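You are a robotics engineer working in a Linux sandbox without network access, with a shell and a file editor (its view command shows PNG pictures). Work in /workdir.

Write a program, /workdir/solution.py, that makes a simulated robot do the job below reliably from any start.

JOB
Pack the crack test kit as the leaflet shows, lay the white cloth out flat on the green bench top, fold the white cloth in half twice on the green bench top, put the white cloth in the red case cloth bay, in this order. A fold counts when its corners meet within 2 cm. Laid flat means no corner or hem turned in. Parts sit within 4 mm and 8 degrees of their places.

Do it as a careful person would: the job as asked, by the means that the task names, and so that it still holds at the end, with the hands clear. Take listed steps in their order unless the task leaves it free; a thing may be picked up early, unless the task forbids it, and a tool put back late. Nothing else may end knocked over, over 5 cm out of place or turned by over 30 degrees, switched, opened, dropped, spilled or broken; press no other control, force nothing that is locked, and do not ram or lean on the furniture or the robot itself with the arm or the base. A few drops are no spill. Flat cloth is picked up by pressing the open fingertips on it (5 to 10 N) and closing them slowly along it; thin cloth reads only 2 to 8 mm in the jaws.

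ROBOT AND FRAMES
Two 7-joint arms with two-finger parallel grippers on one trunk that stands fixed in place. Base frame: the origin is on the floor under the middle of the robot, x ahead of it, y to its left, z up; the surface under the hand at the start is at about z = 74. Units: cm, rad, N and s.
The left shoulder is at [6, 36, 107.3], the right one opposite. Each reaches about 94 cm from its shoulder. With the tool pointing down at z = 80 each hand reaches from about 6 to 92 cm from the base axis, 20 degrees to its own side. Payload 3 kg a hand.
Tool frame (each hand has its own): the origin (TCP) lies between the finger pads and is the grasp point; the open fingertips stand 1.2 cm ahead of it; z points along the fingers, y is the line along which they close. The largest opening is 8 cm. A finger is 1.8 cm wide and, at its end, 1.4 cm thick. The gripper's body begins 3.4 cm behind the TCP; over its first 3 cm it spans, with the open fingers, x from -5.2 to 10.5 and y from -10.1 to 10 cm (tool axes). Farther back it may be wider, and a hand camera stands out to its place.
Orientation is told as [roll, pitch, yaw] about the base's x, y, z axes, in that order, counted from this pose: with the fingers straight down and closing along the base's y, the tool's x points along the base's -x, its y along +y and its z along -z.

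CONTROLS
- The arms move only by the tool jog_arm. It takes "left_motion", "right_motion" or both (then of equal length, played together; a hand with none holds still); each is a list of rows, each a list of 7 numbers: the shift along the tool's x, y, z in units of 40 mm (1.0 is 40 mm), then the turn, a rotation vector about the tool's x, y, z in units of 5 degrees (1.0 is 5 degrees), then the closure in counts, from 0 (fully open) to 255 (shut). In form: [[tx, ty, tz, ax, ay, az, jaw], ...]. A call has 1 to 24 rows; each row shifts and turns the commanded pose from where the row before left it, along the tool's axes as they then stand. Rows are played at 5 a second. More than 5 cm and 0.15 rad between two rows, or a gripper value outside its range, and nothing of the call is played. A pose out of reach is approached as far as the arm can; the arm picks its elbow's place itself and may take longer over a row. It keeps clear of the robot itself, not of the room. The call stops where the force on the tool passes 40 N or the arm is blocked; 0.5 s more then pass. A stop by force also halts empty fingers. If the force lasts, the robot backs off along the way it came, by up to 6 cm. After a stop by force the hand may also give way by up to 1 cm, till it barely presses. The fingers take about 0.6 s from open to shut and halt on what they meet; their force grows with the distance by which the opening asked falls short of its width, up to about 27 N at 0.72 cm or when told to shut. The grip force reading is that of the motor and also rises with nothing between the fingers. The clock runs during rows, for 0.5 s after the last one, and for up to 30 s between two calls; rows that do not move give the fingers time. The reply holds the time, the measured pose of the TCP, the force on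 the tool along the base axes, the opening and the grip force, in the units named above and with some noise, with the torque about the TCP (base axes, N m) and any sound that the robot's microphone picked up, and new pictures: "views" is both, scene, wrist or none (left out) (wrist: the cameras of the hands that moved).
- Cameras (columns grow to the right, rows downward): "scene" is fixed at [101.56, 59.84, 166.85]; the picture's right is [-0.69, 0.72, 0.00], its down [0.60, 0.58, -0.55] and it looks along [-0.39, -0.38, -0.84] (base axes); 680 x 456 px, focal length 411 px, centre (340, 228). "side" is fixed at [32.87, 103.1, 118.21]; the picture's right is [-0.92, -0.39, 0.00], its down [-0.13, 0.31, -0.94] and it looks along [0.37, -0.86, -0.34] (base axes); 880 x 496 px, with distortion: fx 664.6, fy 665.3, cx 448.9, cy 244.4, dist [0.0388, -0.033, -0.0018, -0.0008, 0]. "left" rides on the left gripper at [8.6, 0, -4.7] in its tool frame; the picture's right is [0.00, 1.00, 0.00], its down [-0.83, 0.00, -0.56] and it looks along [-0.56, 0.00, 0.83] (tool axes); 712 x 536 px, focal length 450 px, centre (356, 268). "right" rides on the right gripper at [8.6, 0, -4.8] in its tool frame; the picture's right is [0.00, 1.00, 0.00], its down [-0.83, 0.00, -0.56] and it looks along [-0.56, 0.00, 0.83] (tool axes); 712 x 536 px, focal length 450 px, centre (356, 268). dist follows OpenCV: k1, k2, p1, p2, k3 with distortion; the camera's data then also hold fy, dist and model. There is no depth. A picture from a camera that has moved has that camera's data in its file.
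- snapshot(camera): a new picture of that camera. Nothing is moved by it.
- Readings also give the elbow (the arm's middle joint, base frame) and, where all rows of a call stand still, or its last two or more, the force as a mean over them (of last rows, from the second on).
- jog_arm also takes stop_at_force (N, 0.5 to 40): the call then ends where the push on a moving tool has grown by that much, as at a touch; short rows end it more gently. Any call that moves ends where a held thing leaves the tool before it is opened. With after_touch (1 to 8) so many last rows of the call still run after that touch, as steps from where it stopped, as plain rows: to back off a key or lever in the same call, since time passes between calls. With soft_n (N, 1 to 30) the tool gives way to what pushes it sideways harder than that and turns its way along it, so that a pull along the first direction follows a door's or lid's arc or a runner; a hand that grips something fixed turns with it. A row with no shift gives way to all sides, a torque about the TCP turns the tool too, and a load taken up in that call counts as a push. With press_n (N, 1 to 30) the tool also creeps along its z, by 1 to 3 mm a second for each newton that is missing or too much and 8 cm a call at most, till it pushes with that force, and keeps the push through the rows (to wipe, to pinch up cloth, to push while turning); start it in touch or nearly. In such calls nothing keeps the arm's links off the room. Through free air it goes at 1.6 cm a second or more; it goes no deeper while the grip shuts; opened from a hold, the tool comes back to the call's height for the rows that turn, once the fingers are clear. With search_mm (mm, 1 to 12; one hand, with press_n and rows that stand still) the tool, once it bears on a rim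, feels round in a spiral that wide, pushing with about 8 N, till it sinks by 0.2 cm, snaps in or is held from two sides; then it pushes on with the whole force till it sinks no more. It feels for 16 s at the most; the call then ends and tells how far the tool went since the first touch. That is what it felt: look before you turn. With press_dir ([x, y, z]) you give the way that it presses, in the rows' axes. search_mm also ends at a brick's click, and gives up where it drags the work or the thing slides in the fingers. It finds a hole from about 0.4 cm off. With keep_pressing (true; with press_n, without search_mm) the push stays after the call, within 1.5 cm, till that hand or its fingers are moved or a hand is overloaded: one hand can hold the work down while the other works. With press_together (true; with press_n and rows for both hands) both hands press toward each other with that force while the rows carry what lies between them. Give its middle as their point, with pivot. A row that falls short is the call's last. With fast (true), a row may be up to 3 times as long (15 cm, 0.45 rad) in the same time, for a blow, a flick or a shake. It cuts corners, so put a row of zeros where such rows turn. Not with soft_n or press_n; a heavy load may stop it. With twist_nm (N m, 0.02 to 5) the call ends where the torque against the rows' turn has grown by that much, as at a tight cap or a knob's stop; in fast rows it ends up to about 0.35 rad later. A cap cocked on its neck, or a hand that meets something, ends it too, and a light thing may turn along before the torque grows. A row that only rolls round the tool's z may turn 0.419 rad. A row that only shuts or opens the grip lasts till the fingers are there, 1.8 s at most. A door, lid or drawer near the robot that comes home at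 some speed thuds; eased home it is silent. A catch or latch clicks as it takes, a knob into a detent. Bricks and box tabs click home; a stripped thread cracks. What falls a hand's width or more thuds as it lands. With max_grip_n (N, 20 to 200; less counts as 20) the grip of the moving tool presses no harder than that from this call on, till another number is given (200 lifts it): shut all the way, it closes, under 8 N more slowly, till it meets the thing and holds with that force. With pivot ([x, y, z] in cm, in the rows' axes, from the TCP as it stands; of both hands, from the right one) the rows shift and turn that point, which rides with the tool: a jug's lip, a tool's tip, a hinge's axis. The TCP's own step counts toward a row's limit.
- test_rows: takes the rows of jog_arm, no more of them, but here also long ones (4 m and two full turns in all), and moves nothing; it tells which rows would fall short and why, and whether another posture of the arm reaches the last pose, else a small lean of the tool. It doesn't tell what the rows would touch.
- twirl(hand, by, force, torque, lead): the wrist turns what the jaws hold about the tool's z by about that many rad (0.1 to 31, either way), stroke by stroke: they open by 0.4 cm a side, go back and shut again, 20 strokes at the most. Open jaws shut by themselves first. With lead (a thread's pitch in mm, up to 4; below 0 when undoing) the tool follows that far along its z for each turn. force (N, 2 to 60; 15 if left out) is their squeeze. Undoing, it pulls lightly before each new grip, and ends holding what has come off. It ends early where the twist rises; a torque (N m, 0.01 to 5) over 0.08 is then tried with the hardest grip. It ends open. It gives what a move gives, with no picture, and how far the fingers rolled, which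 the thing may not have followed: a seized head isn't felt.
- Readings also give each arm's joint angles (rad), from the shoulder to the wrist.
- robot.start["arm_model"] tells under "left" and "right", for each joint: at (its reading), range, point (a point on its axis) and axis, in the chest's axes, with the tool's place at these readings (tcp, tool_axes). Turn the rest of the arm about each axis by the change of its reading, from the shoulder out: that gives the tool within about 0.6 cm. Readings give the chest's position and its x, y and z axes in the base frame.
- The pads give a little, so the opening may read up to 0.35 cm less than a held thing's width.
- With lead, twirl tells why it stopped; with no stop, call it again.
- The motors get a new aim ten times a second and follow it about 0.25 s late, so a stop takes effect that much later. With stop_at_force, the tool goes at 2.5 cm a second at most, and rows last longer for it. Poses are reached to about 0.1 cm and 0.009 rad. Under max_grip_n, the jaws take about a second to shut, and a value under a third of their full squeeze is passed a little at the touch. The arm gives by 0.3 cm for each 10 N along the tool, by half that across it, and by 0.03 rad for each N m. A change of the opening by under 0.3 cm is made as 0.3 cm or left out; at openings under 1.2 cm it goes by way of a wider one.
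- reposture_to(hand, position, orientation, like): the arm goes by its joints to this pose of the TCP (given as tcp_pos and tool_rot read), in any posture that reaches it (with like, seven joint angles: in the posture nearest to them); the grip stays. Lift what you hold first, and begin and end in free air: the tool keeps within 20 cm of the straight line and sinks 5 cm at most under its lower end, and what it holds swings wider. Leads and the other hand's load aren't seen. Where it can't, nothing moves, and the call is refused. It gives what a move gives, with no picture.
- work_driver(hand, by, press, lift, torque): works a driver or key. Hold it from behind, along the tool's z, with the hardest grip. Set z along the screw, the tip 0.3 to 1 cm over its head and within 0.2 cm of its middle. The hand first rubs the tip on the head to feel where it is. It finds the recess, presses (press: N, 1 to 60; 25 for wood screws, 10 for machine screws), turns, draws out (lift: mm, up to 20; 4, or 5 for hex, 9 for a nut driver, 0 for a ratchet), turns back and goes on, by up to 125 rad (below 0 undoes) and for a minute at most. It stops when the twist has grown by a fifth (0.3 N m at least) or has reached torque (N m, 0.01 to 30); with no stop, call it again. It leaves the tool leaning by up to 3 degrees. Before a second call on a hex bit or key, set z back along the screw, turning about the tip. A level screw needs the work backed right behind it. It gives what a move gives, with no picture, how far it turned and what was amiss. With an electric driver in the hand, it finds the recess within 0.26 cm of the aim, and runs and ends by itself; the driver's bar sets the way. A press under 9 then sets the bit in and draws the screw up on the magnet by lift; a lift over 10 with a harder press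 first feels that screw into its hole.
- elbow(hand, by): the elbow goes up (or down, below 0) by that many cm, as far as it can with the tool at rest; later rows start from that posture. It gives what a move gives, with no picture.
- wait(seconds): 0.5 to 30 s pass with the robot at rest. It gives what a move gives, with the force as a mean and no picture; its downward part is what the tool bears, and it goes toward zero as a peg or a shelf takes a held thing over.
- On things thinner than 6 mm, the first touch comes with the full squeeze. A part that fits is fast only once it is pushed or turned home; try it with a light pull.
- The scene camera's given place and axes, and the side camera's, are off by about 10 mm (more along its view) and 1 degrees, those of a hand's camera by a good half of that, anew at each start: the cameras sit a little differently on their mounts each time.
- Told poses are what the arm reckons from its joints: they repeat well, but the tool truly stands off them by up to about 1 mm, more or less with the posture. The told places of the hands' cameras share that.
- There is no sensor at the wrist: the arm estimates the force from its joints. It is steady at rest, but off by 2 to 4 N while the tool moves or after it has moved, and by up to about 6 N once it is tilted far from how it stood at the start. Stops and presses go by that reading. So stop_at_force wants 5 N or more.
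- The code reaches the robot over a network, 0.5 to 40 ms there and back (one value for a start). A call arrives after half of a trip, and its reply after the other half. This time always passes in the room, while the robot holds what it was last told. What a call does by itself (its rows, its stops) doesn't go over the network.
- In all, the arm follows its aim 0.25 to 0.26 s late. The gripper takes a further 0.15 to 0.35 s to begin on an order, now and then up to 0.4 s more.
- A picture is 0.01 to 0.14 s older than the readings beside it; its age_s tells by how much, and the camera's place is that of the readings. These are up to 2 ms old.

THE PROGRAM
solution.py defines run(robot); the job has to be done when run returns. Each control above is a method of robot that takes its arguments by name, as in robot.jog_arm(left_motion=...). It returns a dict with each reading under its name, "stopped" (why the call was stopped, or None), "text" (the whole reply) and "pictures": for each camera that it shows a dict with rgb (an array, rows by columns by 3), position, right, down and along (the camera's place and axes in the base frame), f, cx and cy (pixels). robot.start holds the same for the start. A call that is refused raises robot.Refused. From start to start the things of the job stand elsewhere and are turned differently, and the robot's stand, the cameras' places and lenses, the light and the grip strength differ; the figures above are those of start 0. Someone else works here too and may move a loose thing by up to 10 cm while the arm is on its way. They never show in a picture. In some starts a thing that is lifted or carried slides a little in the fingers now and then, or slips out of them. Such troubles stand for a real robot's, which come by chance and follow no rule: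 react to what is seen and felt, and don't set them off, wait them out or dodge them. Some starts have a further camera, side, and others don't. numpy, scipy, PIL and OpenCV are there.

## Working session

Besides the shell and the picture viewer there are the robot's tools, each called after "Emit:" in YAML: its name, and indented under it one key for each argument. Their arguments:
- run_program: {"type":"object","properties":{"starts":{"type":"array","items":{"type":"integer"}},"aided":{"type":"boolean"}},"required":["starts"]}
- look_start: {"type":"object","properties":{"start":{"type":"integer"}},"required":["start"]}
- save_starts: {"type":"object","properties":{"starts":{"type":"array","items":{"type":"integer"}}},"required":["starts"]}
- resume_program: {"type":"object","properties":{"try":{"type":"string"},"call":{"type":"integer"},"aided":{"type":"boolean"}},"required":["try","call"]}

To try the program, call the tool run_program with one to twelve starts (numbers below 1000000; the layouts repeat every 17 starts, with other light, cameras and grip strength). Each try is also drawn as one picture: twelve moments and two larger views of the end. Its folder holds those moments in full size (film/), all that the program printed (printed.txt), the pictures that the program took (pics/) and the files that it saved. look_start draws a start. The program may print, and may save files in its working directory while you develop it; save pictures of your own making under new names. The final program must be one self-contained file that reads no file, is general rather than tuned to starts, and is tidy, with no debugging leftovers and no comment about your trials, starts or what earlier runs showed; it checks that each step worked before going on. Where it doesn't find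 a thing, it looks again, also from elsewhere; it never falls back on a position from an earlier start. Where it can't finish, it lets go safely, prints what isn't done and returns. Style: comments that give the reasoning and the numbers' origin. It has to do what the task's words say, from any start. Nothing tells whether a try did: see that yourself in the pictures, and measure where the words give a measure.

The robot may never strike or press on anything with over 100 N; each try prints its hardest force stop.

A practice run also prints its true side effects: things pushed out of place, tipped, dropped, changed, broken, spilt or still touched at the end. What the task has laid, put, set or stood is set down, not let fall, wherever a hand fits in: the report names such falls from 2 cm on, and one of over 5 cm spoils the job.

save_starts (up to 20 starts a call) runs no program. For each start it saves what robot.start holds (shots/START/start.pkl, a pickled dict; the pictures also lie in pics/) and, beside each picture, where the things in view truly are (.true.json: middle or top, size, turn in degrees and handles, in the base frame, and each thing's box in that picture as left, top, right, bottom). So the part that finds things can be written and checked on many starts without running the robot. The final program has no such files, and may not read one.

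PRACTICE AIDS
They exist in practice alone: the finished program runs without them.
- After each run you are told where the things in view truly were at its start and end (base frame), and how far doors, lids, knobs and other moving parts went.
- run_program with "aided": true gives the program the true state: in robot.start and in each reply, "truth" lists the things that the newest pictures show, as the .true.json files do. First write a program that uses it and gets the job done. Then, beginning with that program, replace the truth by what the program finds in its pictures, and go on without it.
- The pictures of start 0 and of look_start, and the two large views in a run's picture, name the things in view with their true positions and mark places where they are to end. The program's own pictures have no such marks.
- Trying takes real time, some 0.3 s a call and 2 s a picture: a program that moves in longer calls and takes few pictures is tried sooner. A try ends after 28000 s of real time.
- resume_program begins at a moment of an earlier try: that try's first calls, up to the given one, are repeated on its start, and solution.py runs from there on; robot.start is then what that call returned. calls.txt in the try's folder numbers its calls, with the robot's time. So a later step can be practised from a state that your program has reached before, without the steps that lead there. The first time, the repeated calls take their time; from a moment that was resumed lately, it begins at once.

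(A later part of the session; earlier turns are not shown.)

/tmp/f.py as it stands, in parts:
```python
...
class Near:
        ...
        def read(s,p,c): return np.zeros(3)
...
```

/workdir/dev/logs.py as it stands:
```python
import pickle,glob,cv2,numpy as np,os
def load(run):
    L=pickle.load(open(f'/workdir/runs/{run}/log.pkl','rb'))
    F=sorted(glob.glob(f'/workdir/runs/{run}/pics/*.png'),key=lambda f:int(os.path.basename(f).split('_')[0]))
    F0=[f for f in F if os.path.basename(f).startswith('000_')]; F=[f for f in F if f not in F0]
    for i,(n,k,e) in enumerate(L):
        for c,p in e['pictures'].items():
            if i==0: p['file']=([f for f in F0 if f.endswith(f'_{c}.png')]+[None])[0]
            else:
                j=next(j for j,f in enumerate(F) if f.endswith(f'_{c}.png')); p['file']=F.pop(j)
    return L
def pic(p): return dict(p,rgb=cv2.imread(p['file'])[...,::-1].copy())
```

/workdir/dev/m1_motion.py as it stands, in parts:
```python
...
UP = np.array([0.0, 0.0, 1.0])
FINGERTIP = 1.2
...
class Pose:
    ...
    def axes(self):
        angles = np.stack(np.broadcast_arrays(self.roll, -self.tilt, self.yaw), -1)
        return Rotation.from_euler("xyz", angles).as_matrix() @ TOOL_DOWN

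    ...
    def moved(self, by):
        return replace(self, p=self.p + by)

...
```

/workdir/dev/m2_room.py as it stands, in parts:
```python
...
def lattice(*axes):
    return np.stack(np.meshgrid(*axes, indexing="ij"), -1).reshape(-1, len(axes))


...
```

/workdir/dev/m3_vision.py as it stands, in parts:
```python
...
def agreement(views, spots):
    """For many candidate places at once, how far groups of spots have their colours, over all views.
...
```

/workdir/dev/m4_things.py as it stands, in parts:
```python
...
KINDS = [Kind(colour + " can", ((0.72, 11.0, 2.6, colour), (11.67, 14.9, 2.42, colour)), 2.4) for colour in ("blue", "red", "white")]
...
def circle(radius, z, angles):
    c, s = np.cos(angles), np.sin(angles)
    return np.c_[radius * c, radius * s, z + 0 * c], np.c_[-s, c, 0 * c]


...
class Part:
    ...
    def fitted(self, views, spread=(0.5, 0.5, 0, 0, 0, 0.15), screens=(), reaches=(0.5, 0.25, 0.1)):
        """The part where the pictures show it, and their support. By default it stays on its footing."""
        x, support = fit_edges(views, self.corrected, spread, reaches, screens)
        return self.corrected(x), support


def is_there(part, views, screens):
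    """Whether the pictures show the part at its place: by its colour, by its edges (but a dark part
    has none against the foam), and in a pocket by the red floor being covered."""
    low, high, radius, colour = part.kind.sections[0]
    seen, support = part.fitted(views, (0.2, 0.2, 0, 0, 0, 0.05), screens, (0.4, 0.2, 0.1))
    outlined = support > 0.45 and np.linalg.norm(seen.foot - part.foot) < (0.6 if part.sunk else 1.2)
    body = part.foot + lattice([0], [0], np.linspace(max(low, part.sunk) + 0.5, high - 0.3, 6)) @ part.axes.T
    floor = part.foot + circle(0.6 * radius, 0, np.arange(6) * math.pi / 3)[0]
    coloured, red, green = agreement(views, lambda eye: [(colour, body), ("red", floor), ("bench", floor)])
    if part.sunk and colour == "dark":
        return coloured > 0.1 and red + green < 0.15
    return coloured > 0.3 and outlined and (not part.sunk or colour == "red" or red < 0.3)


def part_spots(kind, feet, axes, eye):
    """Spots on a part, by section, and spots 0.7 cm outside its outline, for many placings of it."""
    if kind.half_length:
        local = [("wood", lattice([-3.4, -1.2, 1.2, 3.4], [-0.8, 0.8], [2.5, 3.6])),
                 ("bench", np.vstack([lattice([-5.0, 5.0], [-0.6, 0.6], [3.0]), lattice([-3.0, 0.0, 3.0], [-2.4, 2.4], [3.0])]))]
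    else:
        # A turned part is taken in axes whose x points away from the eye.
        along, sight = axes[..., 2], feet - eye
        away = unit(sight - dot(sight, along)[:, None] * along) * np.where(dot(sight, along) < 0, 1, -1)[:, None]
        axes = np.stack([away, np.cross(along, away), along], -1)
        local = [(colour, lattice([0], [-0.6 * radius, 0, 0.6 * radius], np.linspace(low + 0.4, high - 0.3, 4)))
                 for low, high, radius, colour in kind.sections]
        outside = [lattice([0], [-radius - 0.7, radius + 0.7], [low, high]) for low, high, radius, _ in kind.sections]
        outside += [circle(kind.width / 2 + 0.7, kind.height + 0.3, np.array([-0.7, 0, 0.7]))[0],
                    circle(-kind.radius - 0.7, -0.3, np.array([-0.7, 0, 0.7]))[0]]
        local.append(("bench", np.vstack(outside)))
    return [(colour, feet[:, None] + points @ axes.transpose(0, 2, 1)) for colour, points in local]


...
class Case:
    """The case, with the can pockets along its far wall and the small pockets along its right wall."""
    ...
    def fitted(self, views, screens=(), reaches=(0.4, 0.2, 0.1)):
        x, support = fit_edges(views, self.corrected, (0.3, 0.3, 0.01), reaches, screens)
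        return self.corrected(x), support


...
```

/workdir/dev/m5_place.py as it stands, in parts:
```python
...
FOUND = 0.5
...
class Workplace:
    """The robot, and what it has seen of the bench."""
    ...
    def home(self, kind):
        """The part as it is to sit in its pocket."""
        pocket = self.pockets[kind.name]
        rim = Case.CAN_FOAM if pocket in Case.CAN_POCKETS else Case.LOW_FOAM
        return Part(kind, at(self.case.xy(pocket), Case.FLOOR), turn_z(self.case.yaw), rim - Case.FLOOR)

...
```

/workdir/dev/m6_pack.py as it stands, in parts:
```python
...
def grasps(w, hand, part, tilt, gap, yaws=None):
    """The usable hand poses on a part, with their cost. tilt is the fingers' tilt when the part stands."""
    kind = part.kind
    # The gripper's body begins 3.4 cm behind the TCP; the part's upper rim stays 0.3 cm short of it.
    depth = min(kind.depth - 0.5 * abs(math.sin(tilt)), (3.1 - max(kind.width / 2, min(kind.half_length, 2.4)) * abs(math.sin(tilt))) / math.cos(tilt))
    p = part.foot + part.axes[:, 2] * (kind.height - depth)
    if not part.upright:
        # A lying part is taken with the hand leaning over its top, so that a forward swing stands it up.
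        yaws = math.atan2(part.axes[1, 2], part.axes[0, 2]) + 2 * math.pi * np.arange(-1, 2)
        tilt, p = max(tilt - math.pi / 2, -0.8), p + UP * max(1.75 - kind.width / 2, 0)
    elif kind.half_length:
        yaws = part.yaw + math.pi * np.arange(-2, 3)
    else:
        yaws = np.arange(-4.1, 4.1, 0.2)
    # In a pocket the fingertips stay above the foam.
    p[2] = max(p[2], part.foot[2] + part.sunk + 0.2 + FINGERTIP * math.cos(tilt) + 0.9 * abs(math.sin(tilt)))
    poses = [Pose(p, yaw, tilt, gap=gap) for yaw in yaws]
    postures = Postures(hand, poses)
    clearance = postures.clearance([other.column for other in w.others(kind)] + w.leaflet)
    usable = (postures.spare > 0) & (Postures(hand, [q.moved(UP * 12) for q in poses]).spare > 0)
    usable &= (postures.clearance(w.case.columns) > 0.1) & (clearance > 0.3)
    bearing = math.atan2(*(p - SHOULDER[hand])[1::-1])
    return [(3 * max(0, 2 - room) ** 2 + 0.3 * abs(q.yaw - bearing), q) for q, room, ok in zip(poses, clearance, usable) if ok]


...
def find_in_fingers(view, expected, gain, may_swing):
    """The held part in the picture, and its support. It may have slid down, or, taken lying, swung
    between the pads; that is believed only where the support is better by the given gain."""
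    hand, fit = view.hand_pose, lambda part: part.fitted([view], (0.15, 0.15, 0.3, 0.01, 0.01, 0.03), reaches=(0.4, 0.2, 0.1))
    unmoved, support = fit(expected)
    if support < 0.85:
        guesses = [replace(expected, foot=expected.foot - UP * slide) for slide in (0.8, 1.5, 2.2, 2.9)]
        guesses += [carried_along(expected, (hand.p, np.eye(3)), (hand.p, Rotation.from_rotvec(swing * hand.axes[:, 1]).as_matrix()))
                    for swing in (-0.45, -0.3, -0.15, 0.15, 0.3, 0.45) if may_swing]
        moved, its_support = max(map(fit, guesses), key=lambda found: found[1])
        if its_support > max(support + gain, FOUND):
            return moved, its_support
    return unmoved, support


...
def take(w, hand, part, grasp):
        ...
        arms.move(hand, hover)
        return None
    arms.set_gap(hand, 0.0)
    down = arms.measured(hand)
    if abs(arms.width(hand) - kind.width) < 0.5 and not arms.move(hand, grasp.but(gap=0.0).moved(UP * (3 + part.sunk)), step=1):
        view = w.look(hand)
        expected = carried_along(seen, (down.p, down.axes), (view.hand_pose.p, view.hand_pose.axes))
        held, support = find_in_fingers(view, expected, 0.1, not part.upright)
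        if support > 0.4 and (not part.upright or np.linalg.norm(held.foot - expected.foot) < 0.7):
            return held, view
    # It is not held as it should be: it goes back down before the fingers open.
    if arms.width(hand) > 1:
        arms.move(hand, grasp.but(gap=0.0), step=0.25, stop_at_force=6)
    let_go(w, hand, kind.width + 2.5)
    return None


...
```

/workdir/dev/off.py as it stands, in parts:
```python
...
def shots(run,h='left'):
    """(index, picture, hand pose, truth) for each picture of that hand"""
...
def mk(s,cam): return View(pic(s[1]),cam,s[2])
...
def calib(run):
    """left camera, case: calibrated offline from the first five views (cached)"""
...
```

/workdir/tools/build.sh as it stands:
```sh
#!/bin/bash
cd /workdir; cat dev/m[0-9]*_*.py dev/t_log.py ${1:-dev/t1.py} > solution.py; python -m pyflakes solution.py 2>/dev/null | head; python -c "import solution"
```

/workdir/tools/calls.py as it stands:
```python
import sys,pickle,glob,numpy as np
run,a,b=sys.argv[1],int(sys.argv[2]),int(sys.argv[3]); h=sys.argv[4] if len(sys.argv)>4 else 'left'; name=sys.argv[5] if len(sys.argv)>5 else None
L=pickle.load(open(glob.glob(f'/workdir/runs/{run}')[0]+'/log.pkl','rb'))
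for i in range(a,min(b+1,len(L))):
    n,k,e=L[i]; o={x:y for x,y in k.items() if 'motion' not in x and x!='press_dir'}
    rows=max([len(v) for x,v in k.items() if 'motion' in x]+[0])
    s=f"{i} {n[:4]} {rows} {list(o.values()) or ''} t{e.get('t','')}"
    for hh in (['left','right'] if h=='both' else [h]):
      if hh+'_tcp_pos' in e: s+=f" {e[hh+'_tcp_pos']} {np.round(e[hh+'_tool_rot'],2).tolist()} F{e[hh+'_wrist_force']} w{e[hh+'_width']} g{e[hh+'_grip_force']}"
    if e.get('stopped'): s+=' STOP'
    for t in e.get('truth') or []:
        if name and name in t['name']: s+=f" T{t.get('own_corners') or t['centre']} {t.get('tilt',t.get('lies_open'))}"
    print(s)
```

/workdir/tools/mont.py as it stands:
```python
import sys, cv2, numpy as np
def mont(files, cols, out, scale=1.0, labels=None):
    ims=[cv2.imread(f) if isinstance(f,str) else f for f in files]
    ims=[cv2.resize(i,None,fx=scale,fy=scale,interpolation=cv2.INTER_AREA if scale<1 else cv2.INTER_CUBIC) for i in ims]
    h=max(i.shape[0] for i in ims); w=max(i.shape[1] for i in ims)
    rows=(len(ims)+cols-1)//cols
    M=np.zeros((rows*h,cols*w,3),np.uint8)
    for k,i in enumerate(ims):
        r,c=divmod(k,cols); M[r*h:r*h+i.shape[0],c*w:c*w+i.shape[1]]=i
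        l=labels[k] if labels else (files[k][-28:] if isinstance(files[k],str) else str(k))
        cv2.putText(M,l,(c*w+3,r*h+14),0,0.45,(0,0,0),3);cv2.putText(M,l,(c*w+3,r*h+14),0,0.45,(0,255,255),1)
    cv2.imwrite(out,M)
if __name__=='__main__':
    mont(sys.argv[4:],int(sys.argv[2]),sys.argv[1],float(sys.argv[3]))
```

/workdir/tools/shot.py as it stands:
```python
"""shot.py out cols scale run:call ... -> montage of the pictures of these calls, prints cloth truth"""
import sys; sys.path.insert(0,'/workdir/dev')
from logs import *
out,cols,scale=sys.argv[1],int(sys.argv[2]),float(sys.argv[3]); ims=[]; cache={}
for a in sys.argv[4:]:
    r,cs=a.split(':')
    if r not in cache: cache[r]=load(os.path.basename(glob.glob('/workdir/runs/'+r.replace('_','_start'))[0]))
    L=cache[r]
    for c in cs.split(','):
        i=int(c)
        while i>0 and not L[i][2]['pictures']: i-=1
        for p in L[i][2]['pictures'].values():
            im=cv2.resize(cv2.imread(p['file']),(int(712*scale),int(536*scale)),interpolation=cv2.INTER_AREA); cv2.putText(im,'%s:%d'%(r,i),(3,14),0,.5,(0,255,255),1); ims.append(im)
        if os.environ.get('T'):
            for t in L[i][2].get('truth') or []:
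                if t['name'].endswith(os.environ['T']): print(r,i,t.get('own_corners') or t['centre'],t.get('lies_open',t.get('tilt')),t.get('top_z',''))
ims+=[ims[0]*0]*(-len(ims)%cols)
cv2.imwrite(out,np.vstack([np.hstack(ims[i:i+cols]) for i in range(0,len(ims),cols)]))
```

View /workdir/view/a.png

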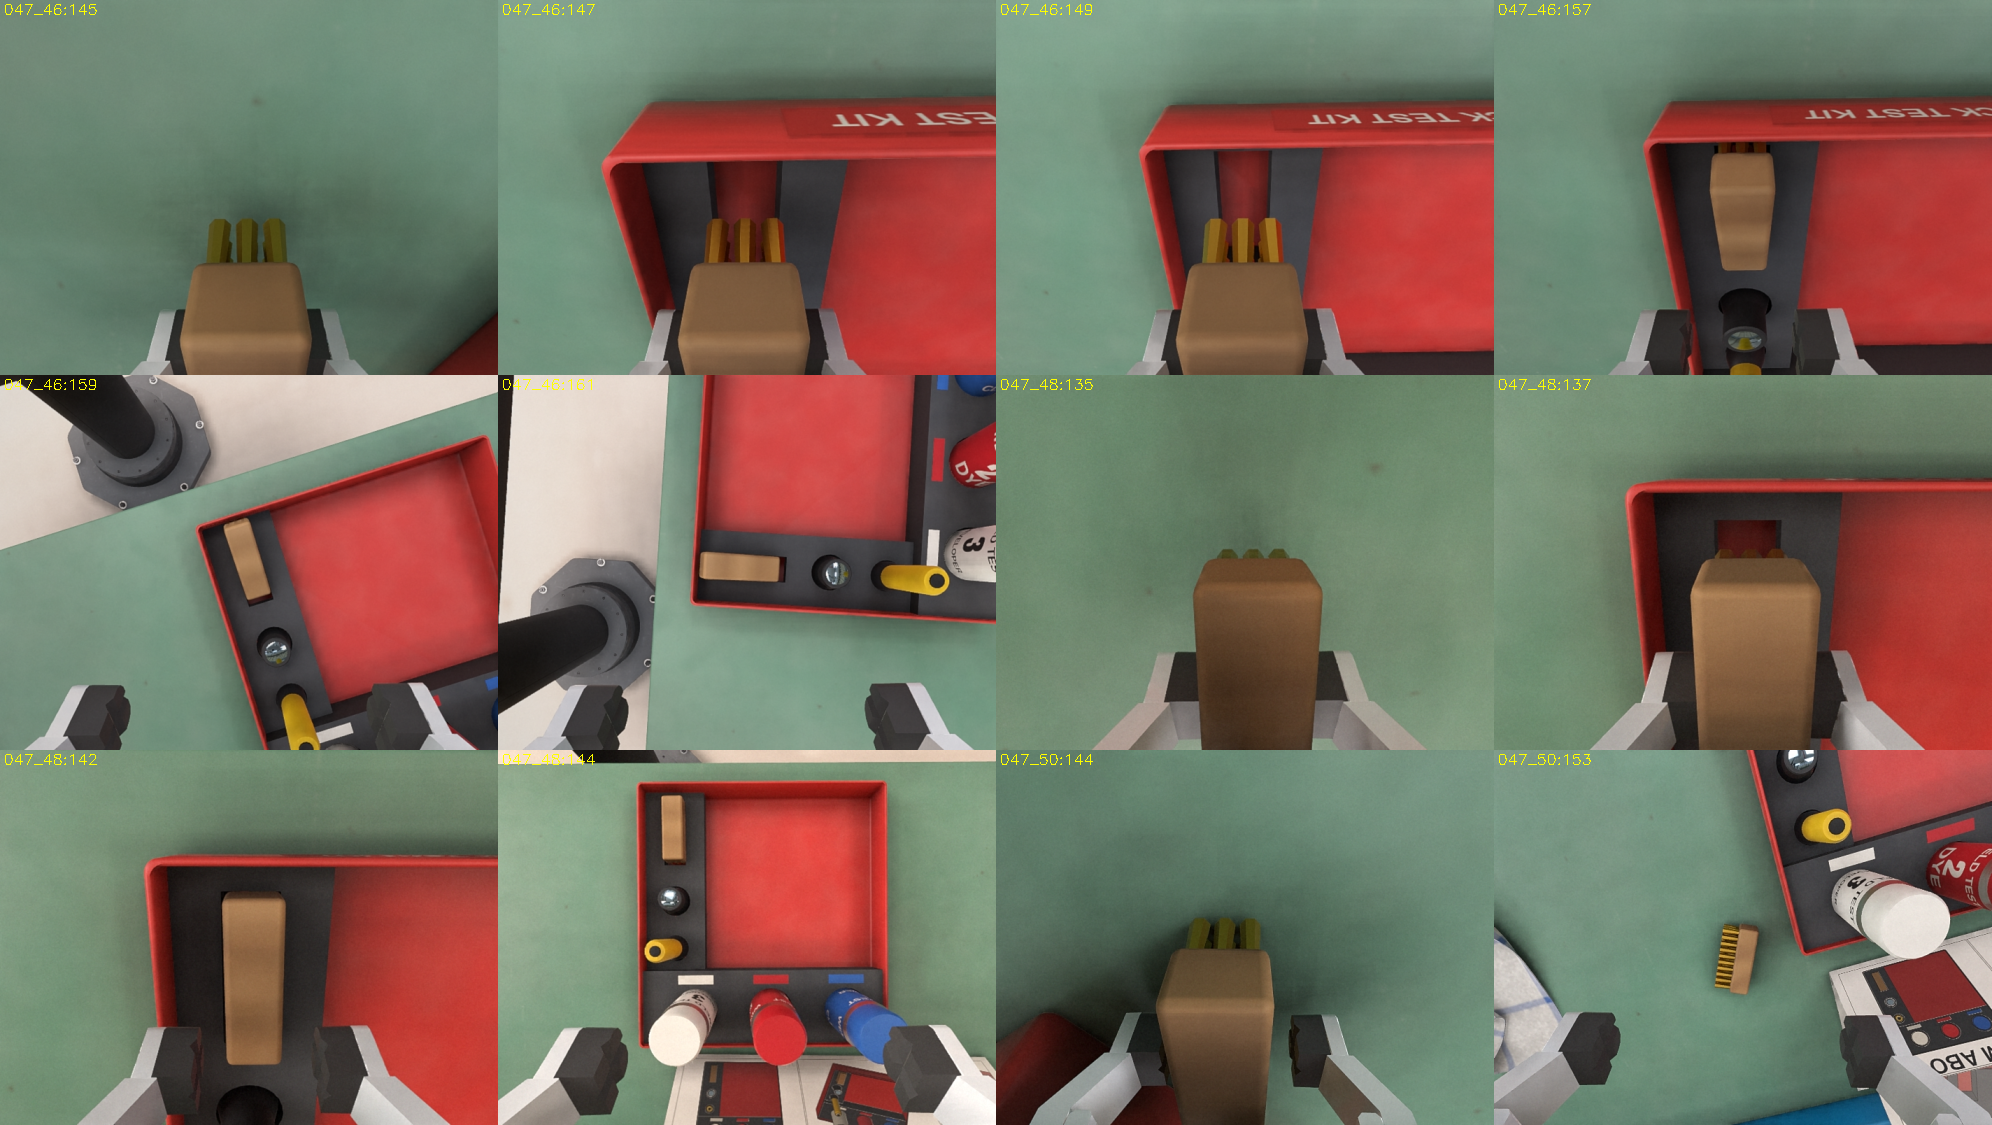

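```bash
cd /workdir; awk '/plan_lift|CLOTH/{exit} {print}' runs/047_start49/notes.txt | cut -c1-210 | tail -62 | head -48;  python tools/calls.py 047_start49 112 134 left magn | cut -c1-200
```

```text
[74 153s] find_in_fingers (white can[67.55, 31.62, 81.0] 0.15 False) -> (white can[67.53, 31.63, 81.0] 0.90)
[74 153s] Case.fitted  -> (case[55.5, 40.13] 0.003 1.00)
[77 160s] STOP stopped in row 17 (left hand): the force on the tool changed by as much as was asked; the commanded pose now lies on the row's line, as far along as the tool got
[77 160s] lower_into  -> True
[80 162s] is_there  -> True
[80 162s] transfer  -> True
[82 165s] plan_transfer  -> (0.92 P[65.5, 19.2, 82.8] y0.30 t0.30 r0.00 g4.0 P[59.7, 28.8, 83.2] y0.30 t0.30 r0.00 g3.2)
[89 175s] find_in_fingers (torch[65.56, 19.16, 76.97] 0.10 False) -> (torch[65.54, 19.25, 77.0] 1.00)
[89 175s] take  -> (torch[65.54, 19.25, 77.0] -)
[91 177s] find_in_fingers (torch[59.71, 28.8, 79.51] 0.15 False) -> (torch[59.78, 28.83, 79.4] 0.83)
[91 177s] Case.fitted  -> (case[55.5, 40.06] 0.001 1.00)
[94 182s] lower_into  -> True
[97 185s] is_there  -> True
[97 185s] transfer  -> True
[99 189s] plan_transfer  -> (4.07 P[49.1, 8.2, 77.5] y-0.50 t0.15 r0.00 g4.6 P[53.5, 28.8, 77.9] y0.70 t0.15 r0.00 g3.8)
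[106 198s] find_in_fingers (magnifier[48.04, 8.38, 77.0] 0.10 False) -> (magnifier[48.03, 8.54, 77.12] 0.95)
[106 198s] take  -> (magnifier[48.03, 8.54, 77.12] -)
[108 202s] find_in_fingers (magnifier[53.65, 28.84, 79.38] 0.15 False) -> (magnifier[53.68, 28.89, 79.3] 0.76)
[108 202s] Case.fitted  -> (case[55.5, 40.05] 0.000 1.00)
[111 208s] lower_into  -> True
[114 210s] is_there  -> True
[114 210s] transfer  -> True
[116 215s] plan_transfer  -> (0.41 P[70.6, 7.8, 76.3] y0.38 t0.00 r0.00 g4.1 P[44.7, 28.8, 77.8] y0.00 t0.00 r0.00 g3.3)
[123 224s] find_in_fingers (brush[70.72, 7.76, 76.93]y0.40 0.10 False) -> (brush[70.75, 7.89, 76.83]y0.41 0.61)
[123 224s] take  -> (brush[70.75, 7.89, 76.83]y0.41 -)
[125 228s] find_in_fingers (brush[44.78, 28.89, 79.39]y0.01 0.15 False) -> (brush[44.77, 28.82, 79.24]y-0.01 0.47)
[125 228s] Case.fitted  -> (case[55.46, 40.08] -0.000 1.00)
[128 234s] lower_into  -> True
[129 234s] STOP stopped in row 1 (left hand): the force on the tool passed its limit at 40 N (the readings are from after the stop); the commanded pose is now the measured one
[131 236s] is_there  -> True
[131 236s] transfer  -> True
[135 241s] Case.fitted  -> (case[55.49, 40.14] 0.000 1.00)
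[135 241s] is_there  -> True
[135 241s] is_there  -> True
[135 241s] is_there  -> True
[135 241s] is_there  -> True
[135 241s] is_there  -> False
[139 247s] is_there  -> False
[145 257s] search_part  -> (magnifier[33.54, 0.42, 74.0] 0.39)
[151 265s] search_part  -> (magnifier[33.44, 0.54, 74.0] 0.35)
[151 265s] search_part  -> (magnifier[29.81, -1.17, 75.98] up[1.0, 0.01, -0.1] 0.42)
[157 286s] search_part  -> (magnifier[33.48, 2.53, 74.0] 0.30)
[157 286s] search_part  -> (magnifier[29.79, 2.13, 75.98] up[1.0, -0.0, -0.1] 0.43)
[157 286s] Traceback (most recent call last):
  File "solution.py", line 1715, in run
    try: go(LOG)
         ~~^^^^^
  File "solution.py", line 1730, in run
112 jog_ 1  t208.9 [53.53, 28.76, 77.79] [0.0, -0.15, 0.7] F[2.5, -0.1, 0.1] w3.78 g0.0 T[53.6, 28.7, 76.7] 0
113 jog_ 3  t210.1 [53.49, 28.78, 83.76] [0.0, -0.15, 0.7] F[2.8, 0.7, -1.9] w3.78 g0.0 T[53.6, 28.7, 76.7] 0
114 snap 0 ['left'] t T[53.6, 28.7, 76.7] 0
115 jog_ 18  t214.7 [70.01, 10.72, 111.42] [-0.0, 0.39, -1.3] F[1.8, -0.3, -2.7] w7.99 g0.0 T[53.6, 28.7, 76.7] 0
116 snap 0 ['left'] t T[53.6, 28.7, 76.7] 0
117 jog_ 14  t218.3 [70.76, 7.9, 82.26] [0.0, -0.0, 0.39] F[2.3, -0.6, -2.5] w7.99 g0.2 T[53.6, 28.7, 76.7] 0
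118 snap 0 ['left'] t T[53.6, 28.7, 76.7] 0
119 jog_ 5 [8] t221.5 [70.73, 7.8, 76.22] [0.0, 0.0, 0.4] F[2.0, -0.7, 0.6] w4.18 g0.0 T[53.6, 28.7, 76.7] 0
120 snap 0 ['left'] t T[53.6, 28.7, 76.7] 0
121 jog_ 1  t223.3 [70.73, 7.82, 76.22] [0.0, 0.0, 0.4] F[1.8, -0.6, 0.8] w2.56 g21.8 T[53.6, 28.7, 76.7] 0
122 jog_ 3  t224.5 [70.8, 7.85, 79.15] [0.0, 0.0, 0.4] F[0.7, -0.3, -2.5] w2.56 g22.4 T[53.6, 28.7, 76.7] 0
123 snap 0 ['left'] t T[53.6, 28.7, 76.7] 0
124 jog_ 12  t228.3 [44.84, 28.86, 81.7] [0.0, 0.0, -0.0] F[-0.4, -0.8, -2.2] w2.56 g22.0 T[53.6, 28.7, 76.7] 0
125 snap 0 ['left'] t T[53.6, 28.7, 76.7] 0
126 jog_ 3 [6] t230.8 [44.86, 28.79, 79.22] [0.0, 0.0, -0.0] F[1.5, -1.4, 0.3] w2.56 g21.9 T[53.6, 28.7, 76.7] 0
127 jog_ 1  t231.5 [44.77, 28.72, 79.22] [0.0, 0.0, -0.0] F[2.1, -1.6, -0.1] w2.56 g22.3 T[53.6, 28.7, 76.7] 0
128 jog_ 7 [6] t233.5 [44.8, 28.74, 77.63] [0.0, 0.0, -0.0] F[2.1, -1.1, 0.5] w2.56 g21.9 T[53.6, 28.7, 76.7] 0
129 jog_ 1  t234.4 [44.8, 28.72, 77.64] [0.0, -0.0, -0.0] F[1.0, -1.1, -0.2] w3.06 g0.1 STOP T[53.6, 28.7, 76.7] 0
130 jog_ 3  t235.5 [44.79, 28.77, 83.63] [-0.0, -0.0, -0.0] F[2.9, 0.1, -2.9] w3.38 g0.0 T[53.6, 28.7, 76.7] 0
131 snap 0 ['left'] t T[53.6, 28.7, 76.7] 0
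132 jog_ 11  t238.7 [62.02, 38.37, 109.2] [-0.0, 0.58, 0.0] F[0.0, -2.8, -2.2] w7.96 g0.1 T[53.6, 28.7, 76.7] 0
133 snap 0 ['left'] t T[53.6, 28.7, 76.7] 0
134 jog_ 9  t241.2 [60.0, 34.53, 109.23] [-0.0, 0.59, -1.0] F[-0.1, -2.6, -2.9] w7.96 g0.0 T[53.6, 28.7, 76.7] 0
```

```bash
cd /workdir; python tools/shot.py view/a.png 3 0.9 047_49:114,133,135,137,139; python - <<'EOF'
import sys; sys.path.insert(0,'/workdir/dev')
exec(open('/workdir/dev/off.py').read())
L=load('047_start49'); print(L[129][2]['text'][:600])
for n in (34,35,37,38,39,42,44,45,46,48,49):
    run='047_start%d'%n; cam,case,_=calib(run); S=shots(run)
    txt=open(f'/workdir/runs/{run}/notes.txt').read().split('\n')
    i=[int(l[1:].split()[0]) for l in txt if 'Case.fitted' in l][-1]
    V=[mk(s,cam) for s in S if i-2<=s[0]<=i]
    w=Workplace.__new__(Workplace); w.case=case.fitted(V)[0]; w.pockets=dict(Case.SMALL_POCKETS); o='%d'%n
    for k in KINDS[4:]:
        part=w.home(k); low, high, radius, colour = k.sections[0]
        seen, support = part.fitted(V, (0.2, 0.2, 0, 0, 0, 0.05), (), (0.4, 0.2, 0.1))
        body = part.foot + lattice([0], [0], np.linspace(max(low, part.sunk) + 0.5, high - 0.3, 6)) @ part.axes.T
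        floor = part.foot + circle(0.6 * radius, 0, np.arange(6) * math.pi / 3)[0]
        o+=' | %s sup %.2f d %s'%(k.name,support,seen.foot-part.foot)+str(agreement(V, lambda eye: [(colour, body), ("red", floor), ("bench", floor),("dark",floor)]))
    print(o)
EOF
```

```text
t: 234.4
left_tcp_pos: [44.8, 28.72, 77.64]
left_tool_rot: [0.0, -0.002, -0.003]
left_wrist_force: [1.0, -1.1, -0.2]
left_mean force: [0.35, -0.93, 5.09]
left_moment: [0.04, 0.07, 0.11]
left_width: 3.06
left_grip_force: 0.1
left_joint angles: [-0.253, 0.321, 0.312, 2.677, -0.567, 0.183, 0.6]
left_elbow: [23.49, 37.89, 134.81]
right_tcp_pos: [35.97, -52.0, 109.9]
right_tool_rot: [0.002, 0.0, 0.001]
right_wrist_force: [-0.3, 0.7, -1.1]
right_mean force: [0.32, 1.52, -1.17]
right_moment: [0.03, 0.01, -0.02]
right_width: 7.99
right_grip_force: 0.0
right_joint angles: [-0.356, -0.688, -0.117, 2.63,
34 | magnifier sup 0.45 d [0.21 0.04 0.  ][0.87 0.   0.   0.89] | brush sup 0.97 d [-0.04  0.09  0.  ][1. 0. 0. 0.]
35 | magnifier sup 0.39 d [0.23 0.12 0.  ][0.62 0.   0.03 0.93] | brush sup 0.96 d [-0.06 -0.06  0.  ][1. 0. 0. 0.]
37 | magnifier sup 0.32 d [-0.01  0.21  0.  ][0.28 0.   0.   0.82] | brush sup 0.99 d [-0.1   0.09  0.  ][1. 0. 0. 0.]
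38 | magnifier sup 0.43 d [-0.11  0.2   0.  ][0.54 0.   0.   0.91] | brush sup 0.68 d [-0.11 -0.07  0.  ][1. 0. 0. 0.]
39 | magnifier sup 0.40 d [0.19 0.07 0.  ][0.97 0.   0.   0.97] | brush sup 0.93 d [-0.08  0.07  0.  ][1. 0. 0. 0.]
42 | magnifier sup 0.37 d [-0.12  0.16  0.  ][0.77 0.   0.   0.77] | brush sup 0.98 d [-0.03  0.13  0.  ][1. 0. 0. 0.]
44 | magnifier sup 0.46 d [ 0.21 -0.    0.  ][0.38 0.   0.01 0.87] | brush sup 0.93 d [-0.05 -0.03  0.  ][1. 0. 0. 0.]
45 | magnifier sup 0.42 d [ 0.16 -0.03  0.  ][0.74 0.   0.   0.79] | brush sup 0.97 d [-0.04  0.01  0.  ][1. 0. 0. 0.]
46 | magnifier sup 0.34 d [-0.03  0.2   0.  ][0.43 0.   0.   0.74] | brush sup 0.48 d [-0.73 -0.22  0.  ][1. 0. 0. 0.]
48 | magnifier sup 0.44 d [-0.06  0.23  0.  ][0.35 0.   0.   0.84] | brush sup 0.97 d [-0.23  0.1   0.  ][1. 0. 0. 0.]
49 | magnifier sup 0.30 d [ 0.12 -0.12  0.  ][0.02 0.   0.   0.83] | brush sup 0.91 d [-0.07  0.07  0.  ][1. 0. 0. 0.]
```

View /workdir/view/a.png

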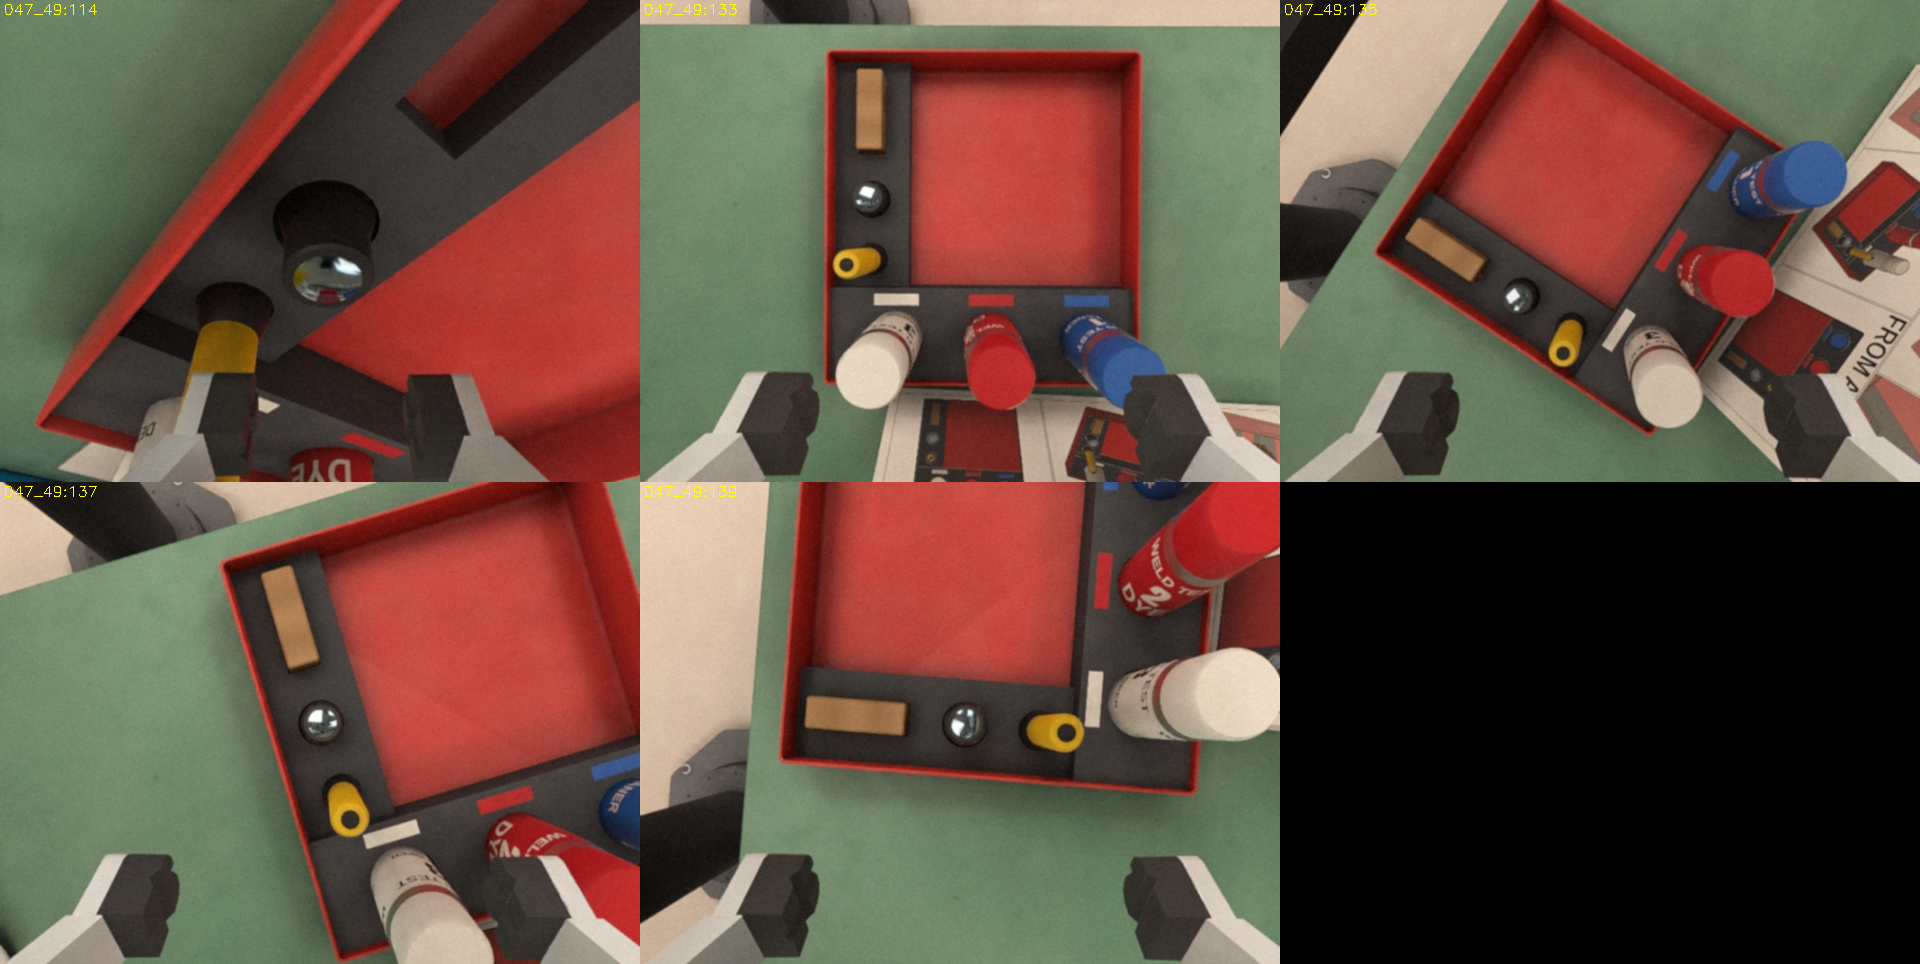

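```bash
cd /workdir; python - <<'EOF'
import sys,glob,pickle,os
import numpy as np
n=0
for d in sorted(glob.glob('runs/0[34]*')):
    f=d+'/log.pkl'
    if not os.path.exists(f): continue
    L=pickle.load(open(f,'rb'))
    if L[0][2].get('t',0)>1: continue
    n+=1; out=[]; last={}
    for i,(nm,k,e) in enumerate(L):
        if e.get('stopped') and 'left the tool' in e['stopped']:
            out.append('%d:w%s z%.0f'%(i,(last.get('left_width'),last.get('right_width')),e['left_tcp_pos'][2]))
        if 'left_width' in e: last=e
    print(os.path.basename(d),int(last['t']),out)
EOF
python - <<'EOF'
s=open('/workdir/dev/m4_things.py').read()
old=s[s.index("    outlined = support > 0.45"):s.index("def part_spots")]
new='''    outlined = support > 0.45 and np.linalg.norm(seen.foot - part.foot) < (0.6 if part.sunk else 1.2)
    if part.sunk and part.kind.half_length:
        # With one end on the rim the block still covers its pocket, but half of its edges are astray.
        outlined &= support > 0.6
    body = part.foot + lattice([0], [0], np.linspace(max(low, part.sunk) + 0.5, high - 0.3, 6)) @ part.axes.T
    floor = part.foot + circle(0.6 * radius, 0, np.arange(6) * math.pi / 3)[0]
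    coloured, dark, red, green = agreement(views, lambda eye: [(colour, body), ("dark", floor), ("red", floor), ("bench", floor)])
    if part.sunk and colour == "dark":
        return coloured + dark > 0.1 and red + green < 0.15
    return coloured > 0.3 and outlined and (not part.sunk or colour == "red" or red < 0.3)


'''
s=s.replace(old,new); open('/workdir/dev/m4_things.py','w').write(s)
s=open('/workdir/dev/m6_pack.py').read()
s=s.replace("part.sunk + 0.2 + FINGERTIP","part.sunk + 0.35 + FINGERTIP")
s=s.replace('''        guesses = [replace(expected, foot=expected.foot - UP * slide) for slide in (0.8, 1.5, 2.2, 2.9)]''','''        guesses = [replace(expected, foot=expected.foot - UP * slide) for slide in (0.8, 1.5, 2.2, 2.9) if slide < expected.kind.depth + 1]''')
s=s.replace('''        if its_support > max(support + gain, FOUND):''','''        if its_support > max(support + gain, FOUND) and (may_swing or np.linalg.norm((moved.foot - expected.foot)[:2]) < 0.6):''')
s=s.replace("if support > 0.4 and (not part.upright","if support > 0.3 and (not part.upright")
open('/workdir/dev/m6_pack.py','w').write(s)
EOF
bash tools/build.sh
```

```text
044_start17 260 []
044_start19 225 []
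044_start21 350 []
044_start22 226 []
044_start23 226 []
044_start26 269 []
044_start27 233 []
044_start28 208 []
044_start29 280 []
044_start31 258 []
044_start32 232 []
044_start33 222 []
047_start34 561 ['172:w(0.0, 0.23) z77']
047_start35 465 []
047_start37 525 []
047_start38 620 ['163:w(0.0, 0.24) z77']
047_start39 579 []
047_start42 505 ['172:w(5.96, 6.0) z75']
047_start44 622 []
047_start45 569 ['120:w(7.95, 2.57) z110']
047_start46 540 ['223:w(0.16, 0.68) z85']
047_start48 498 ['73:w(4.93, 8.0) z96']
047_start49 285 []
047_start50 264 ['148:w(2.54, 8.0) z90']
```

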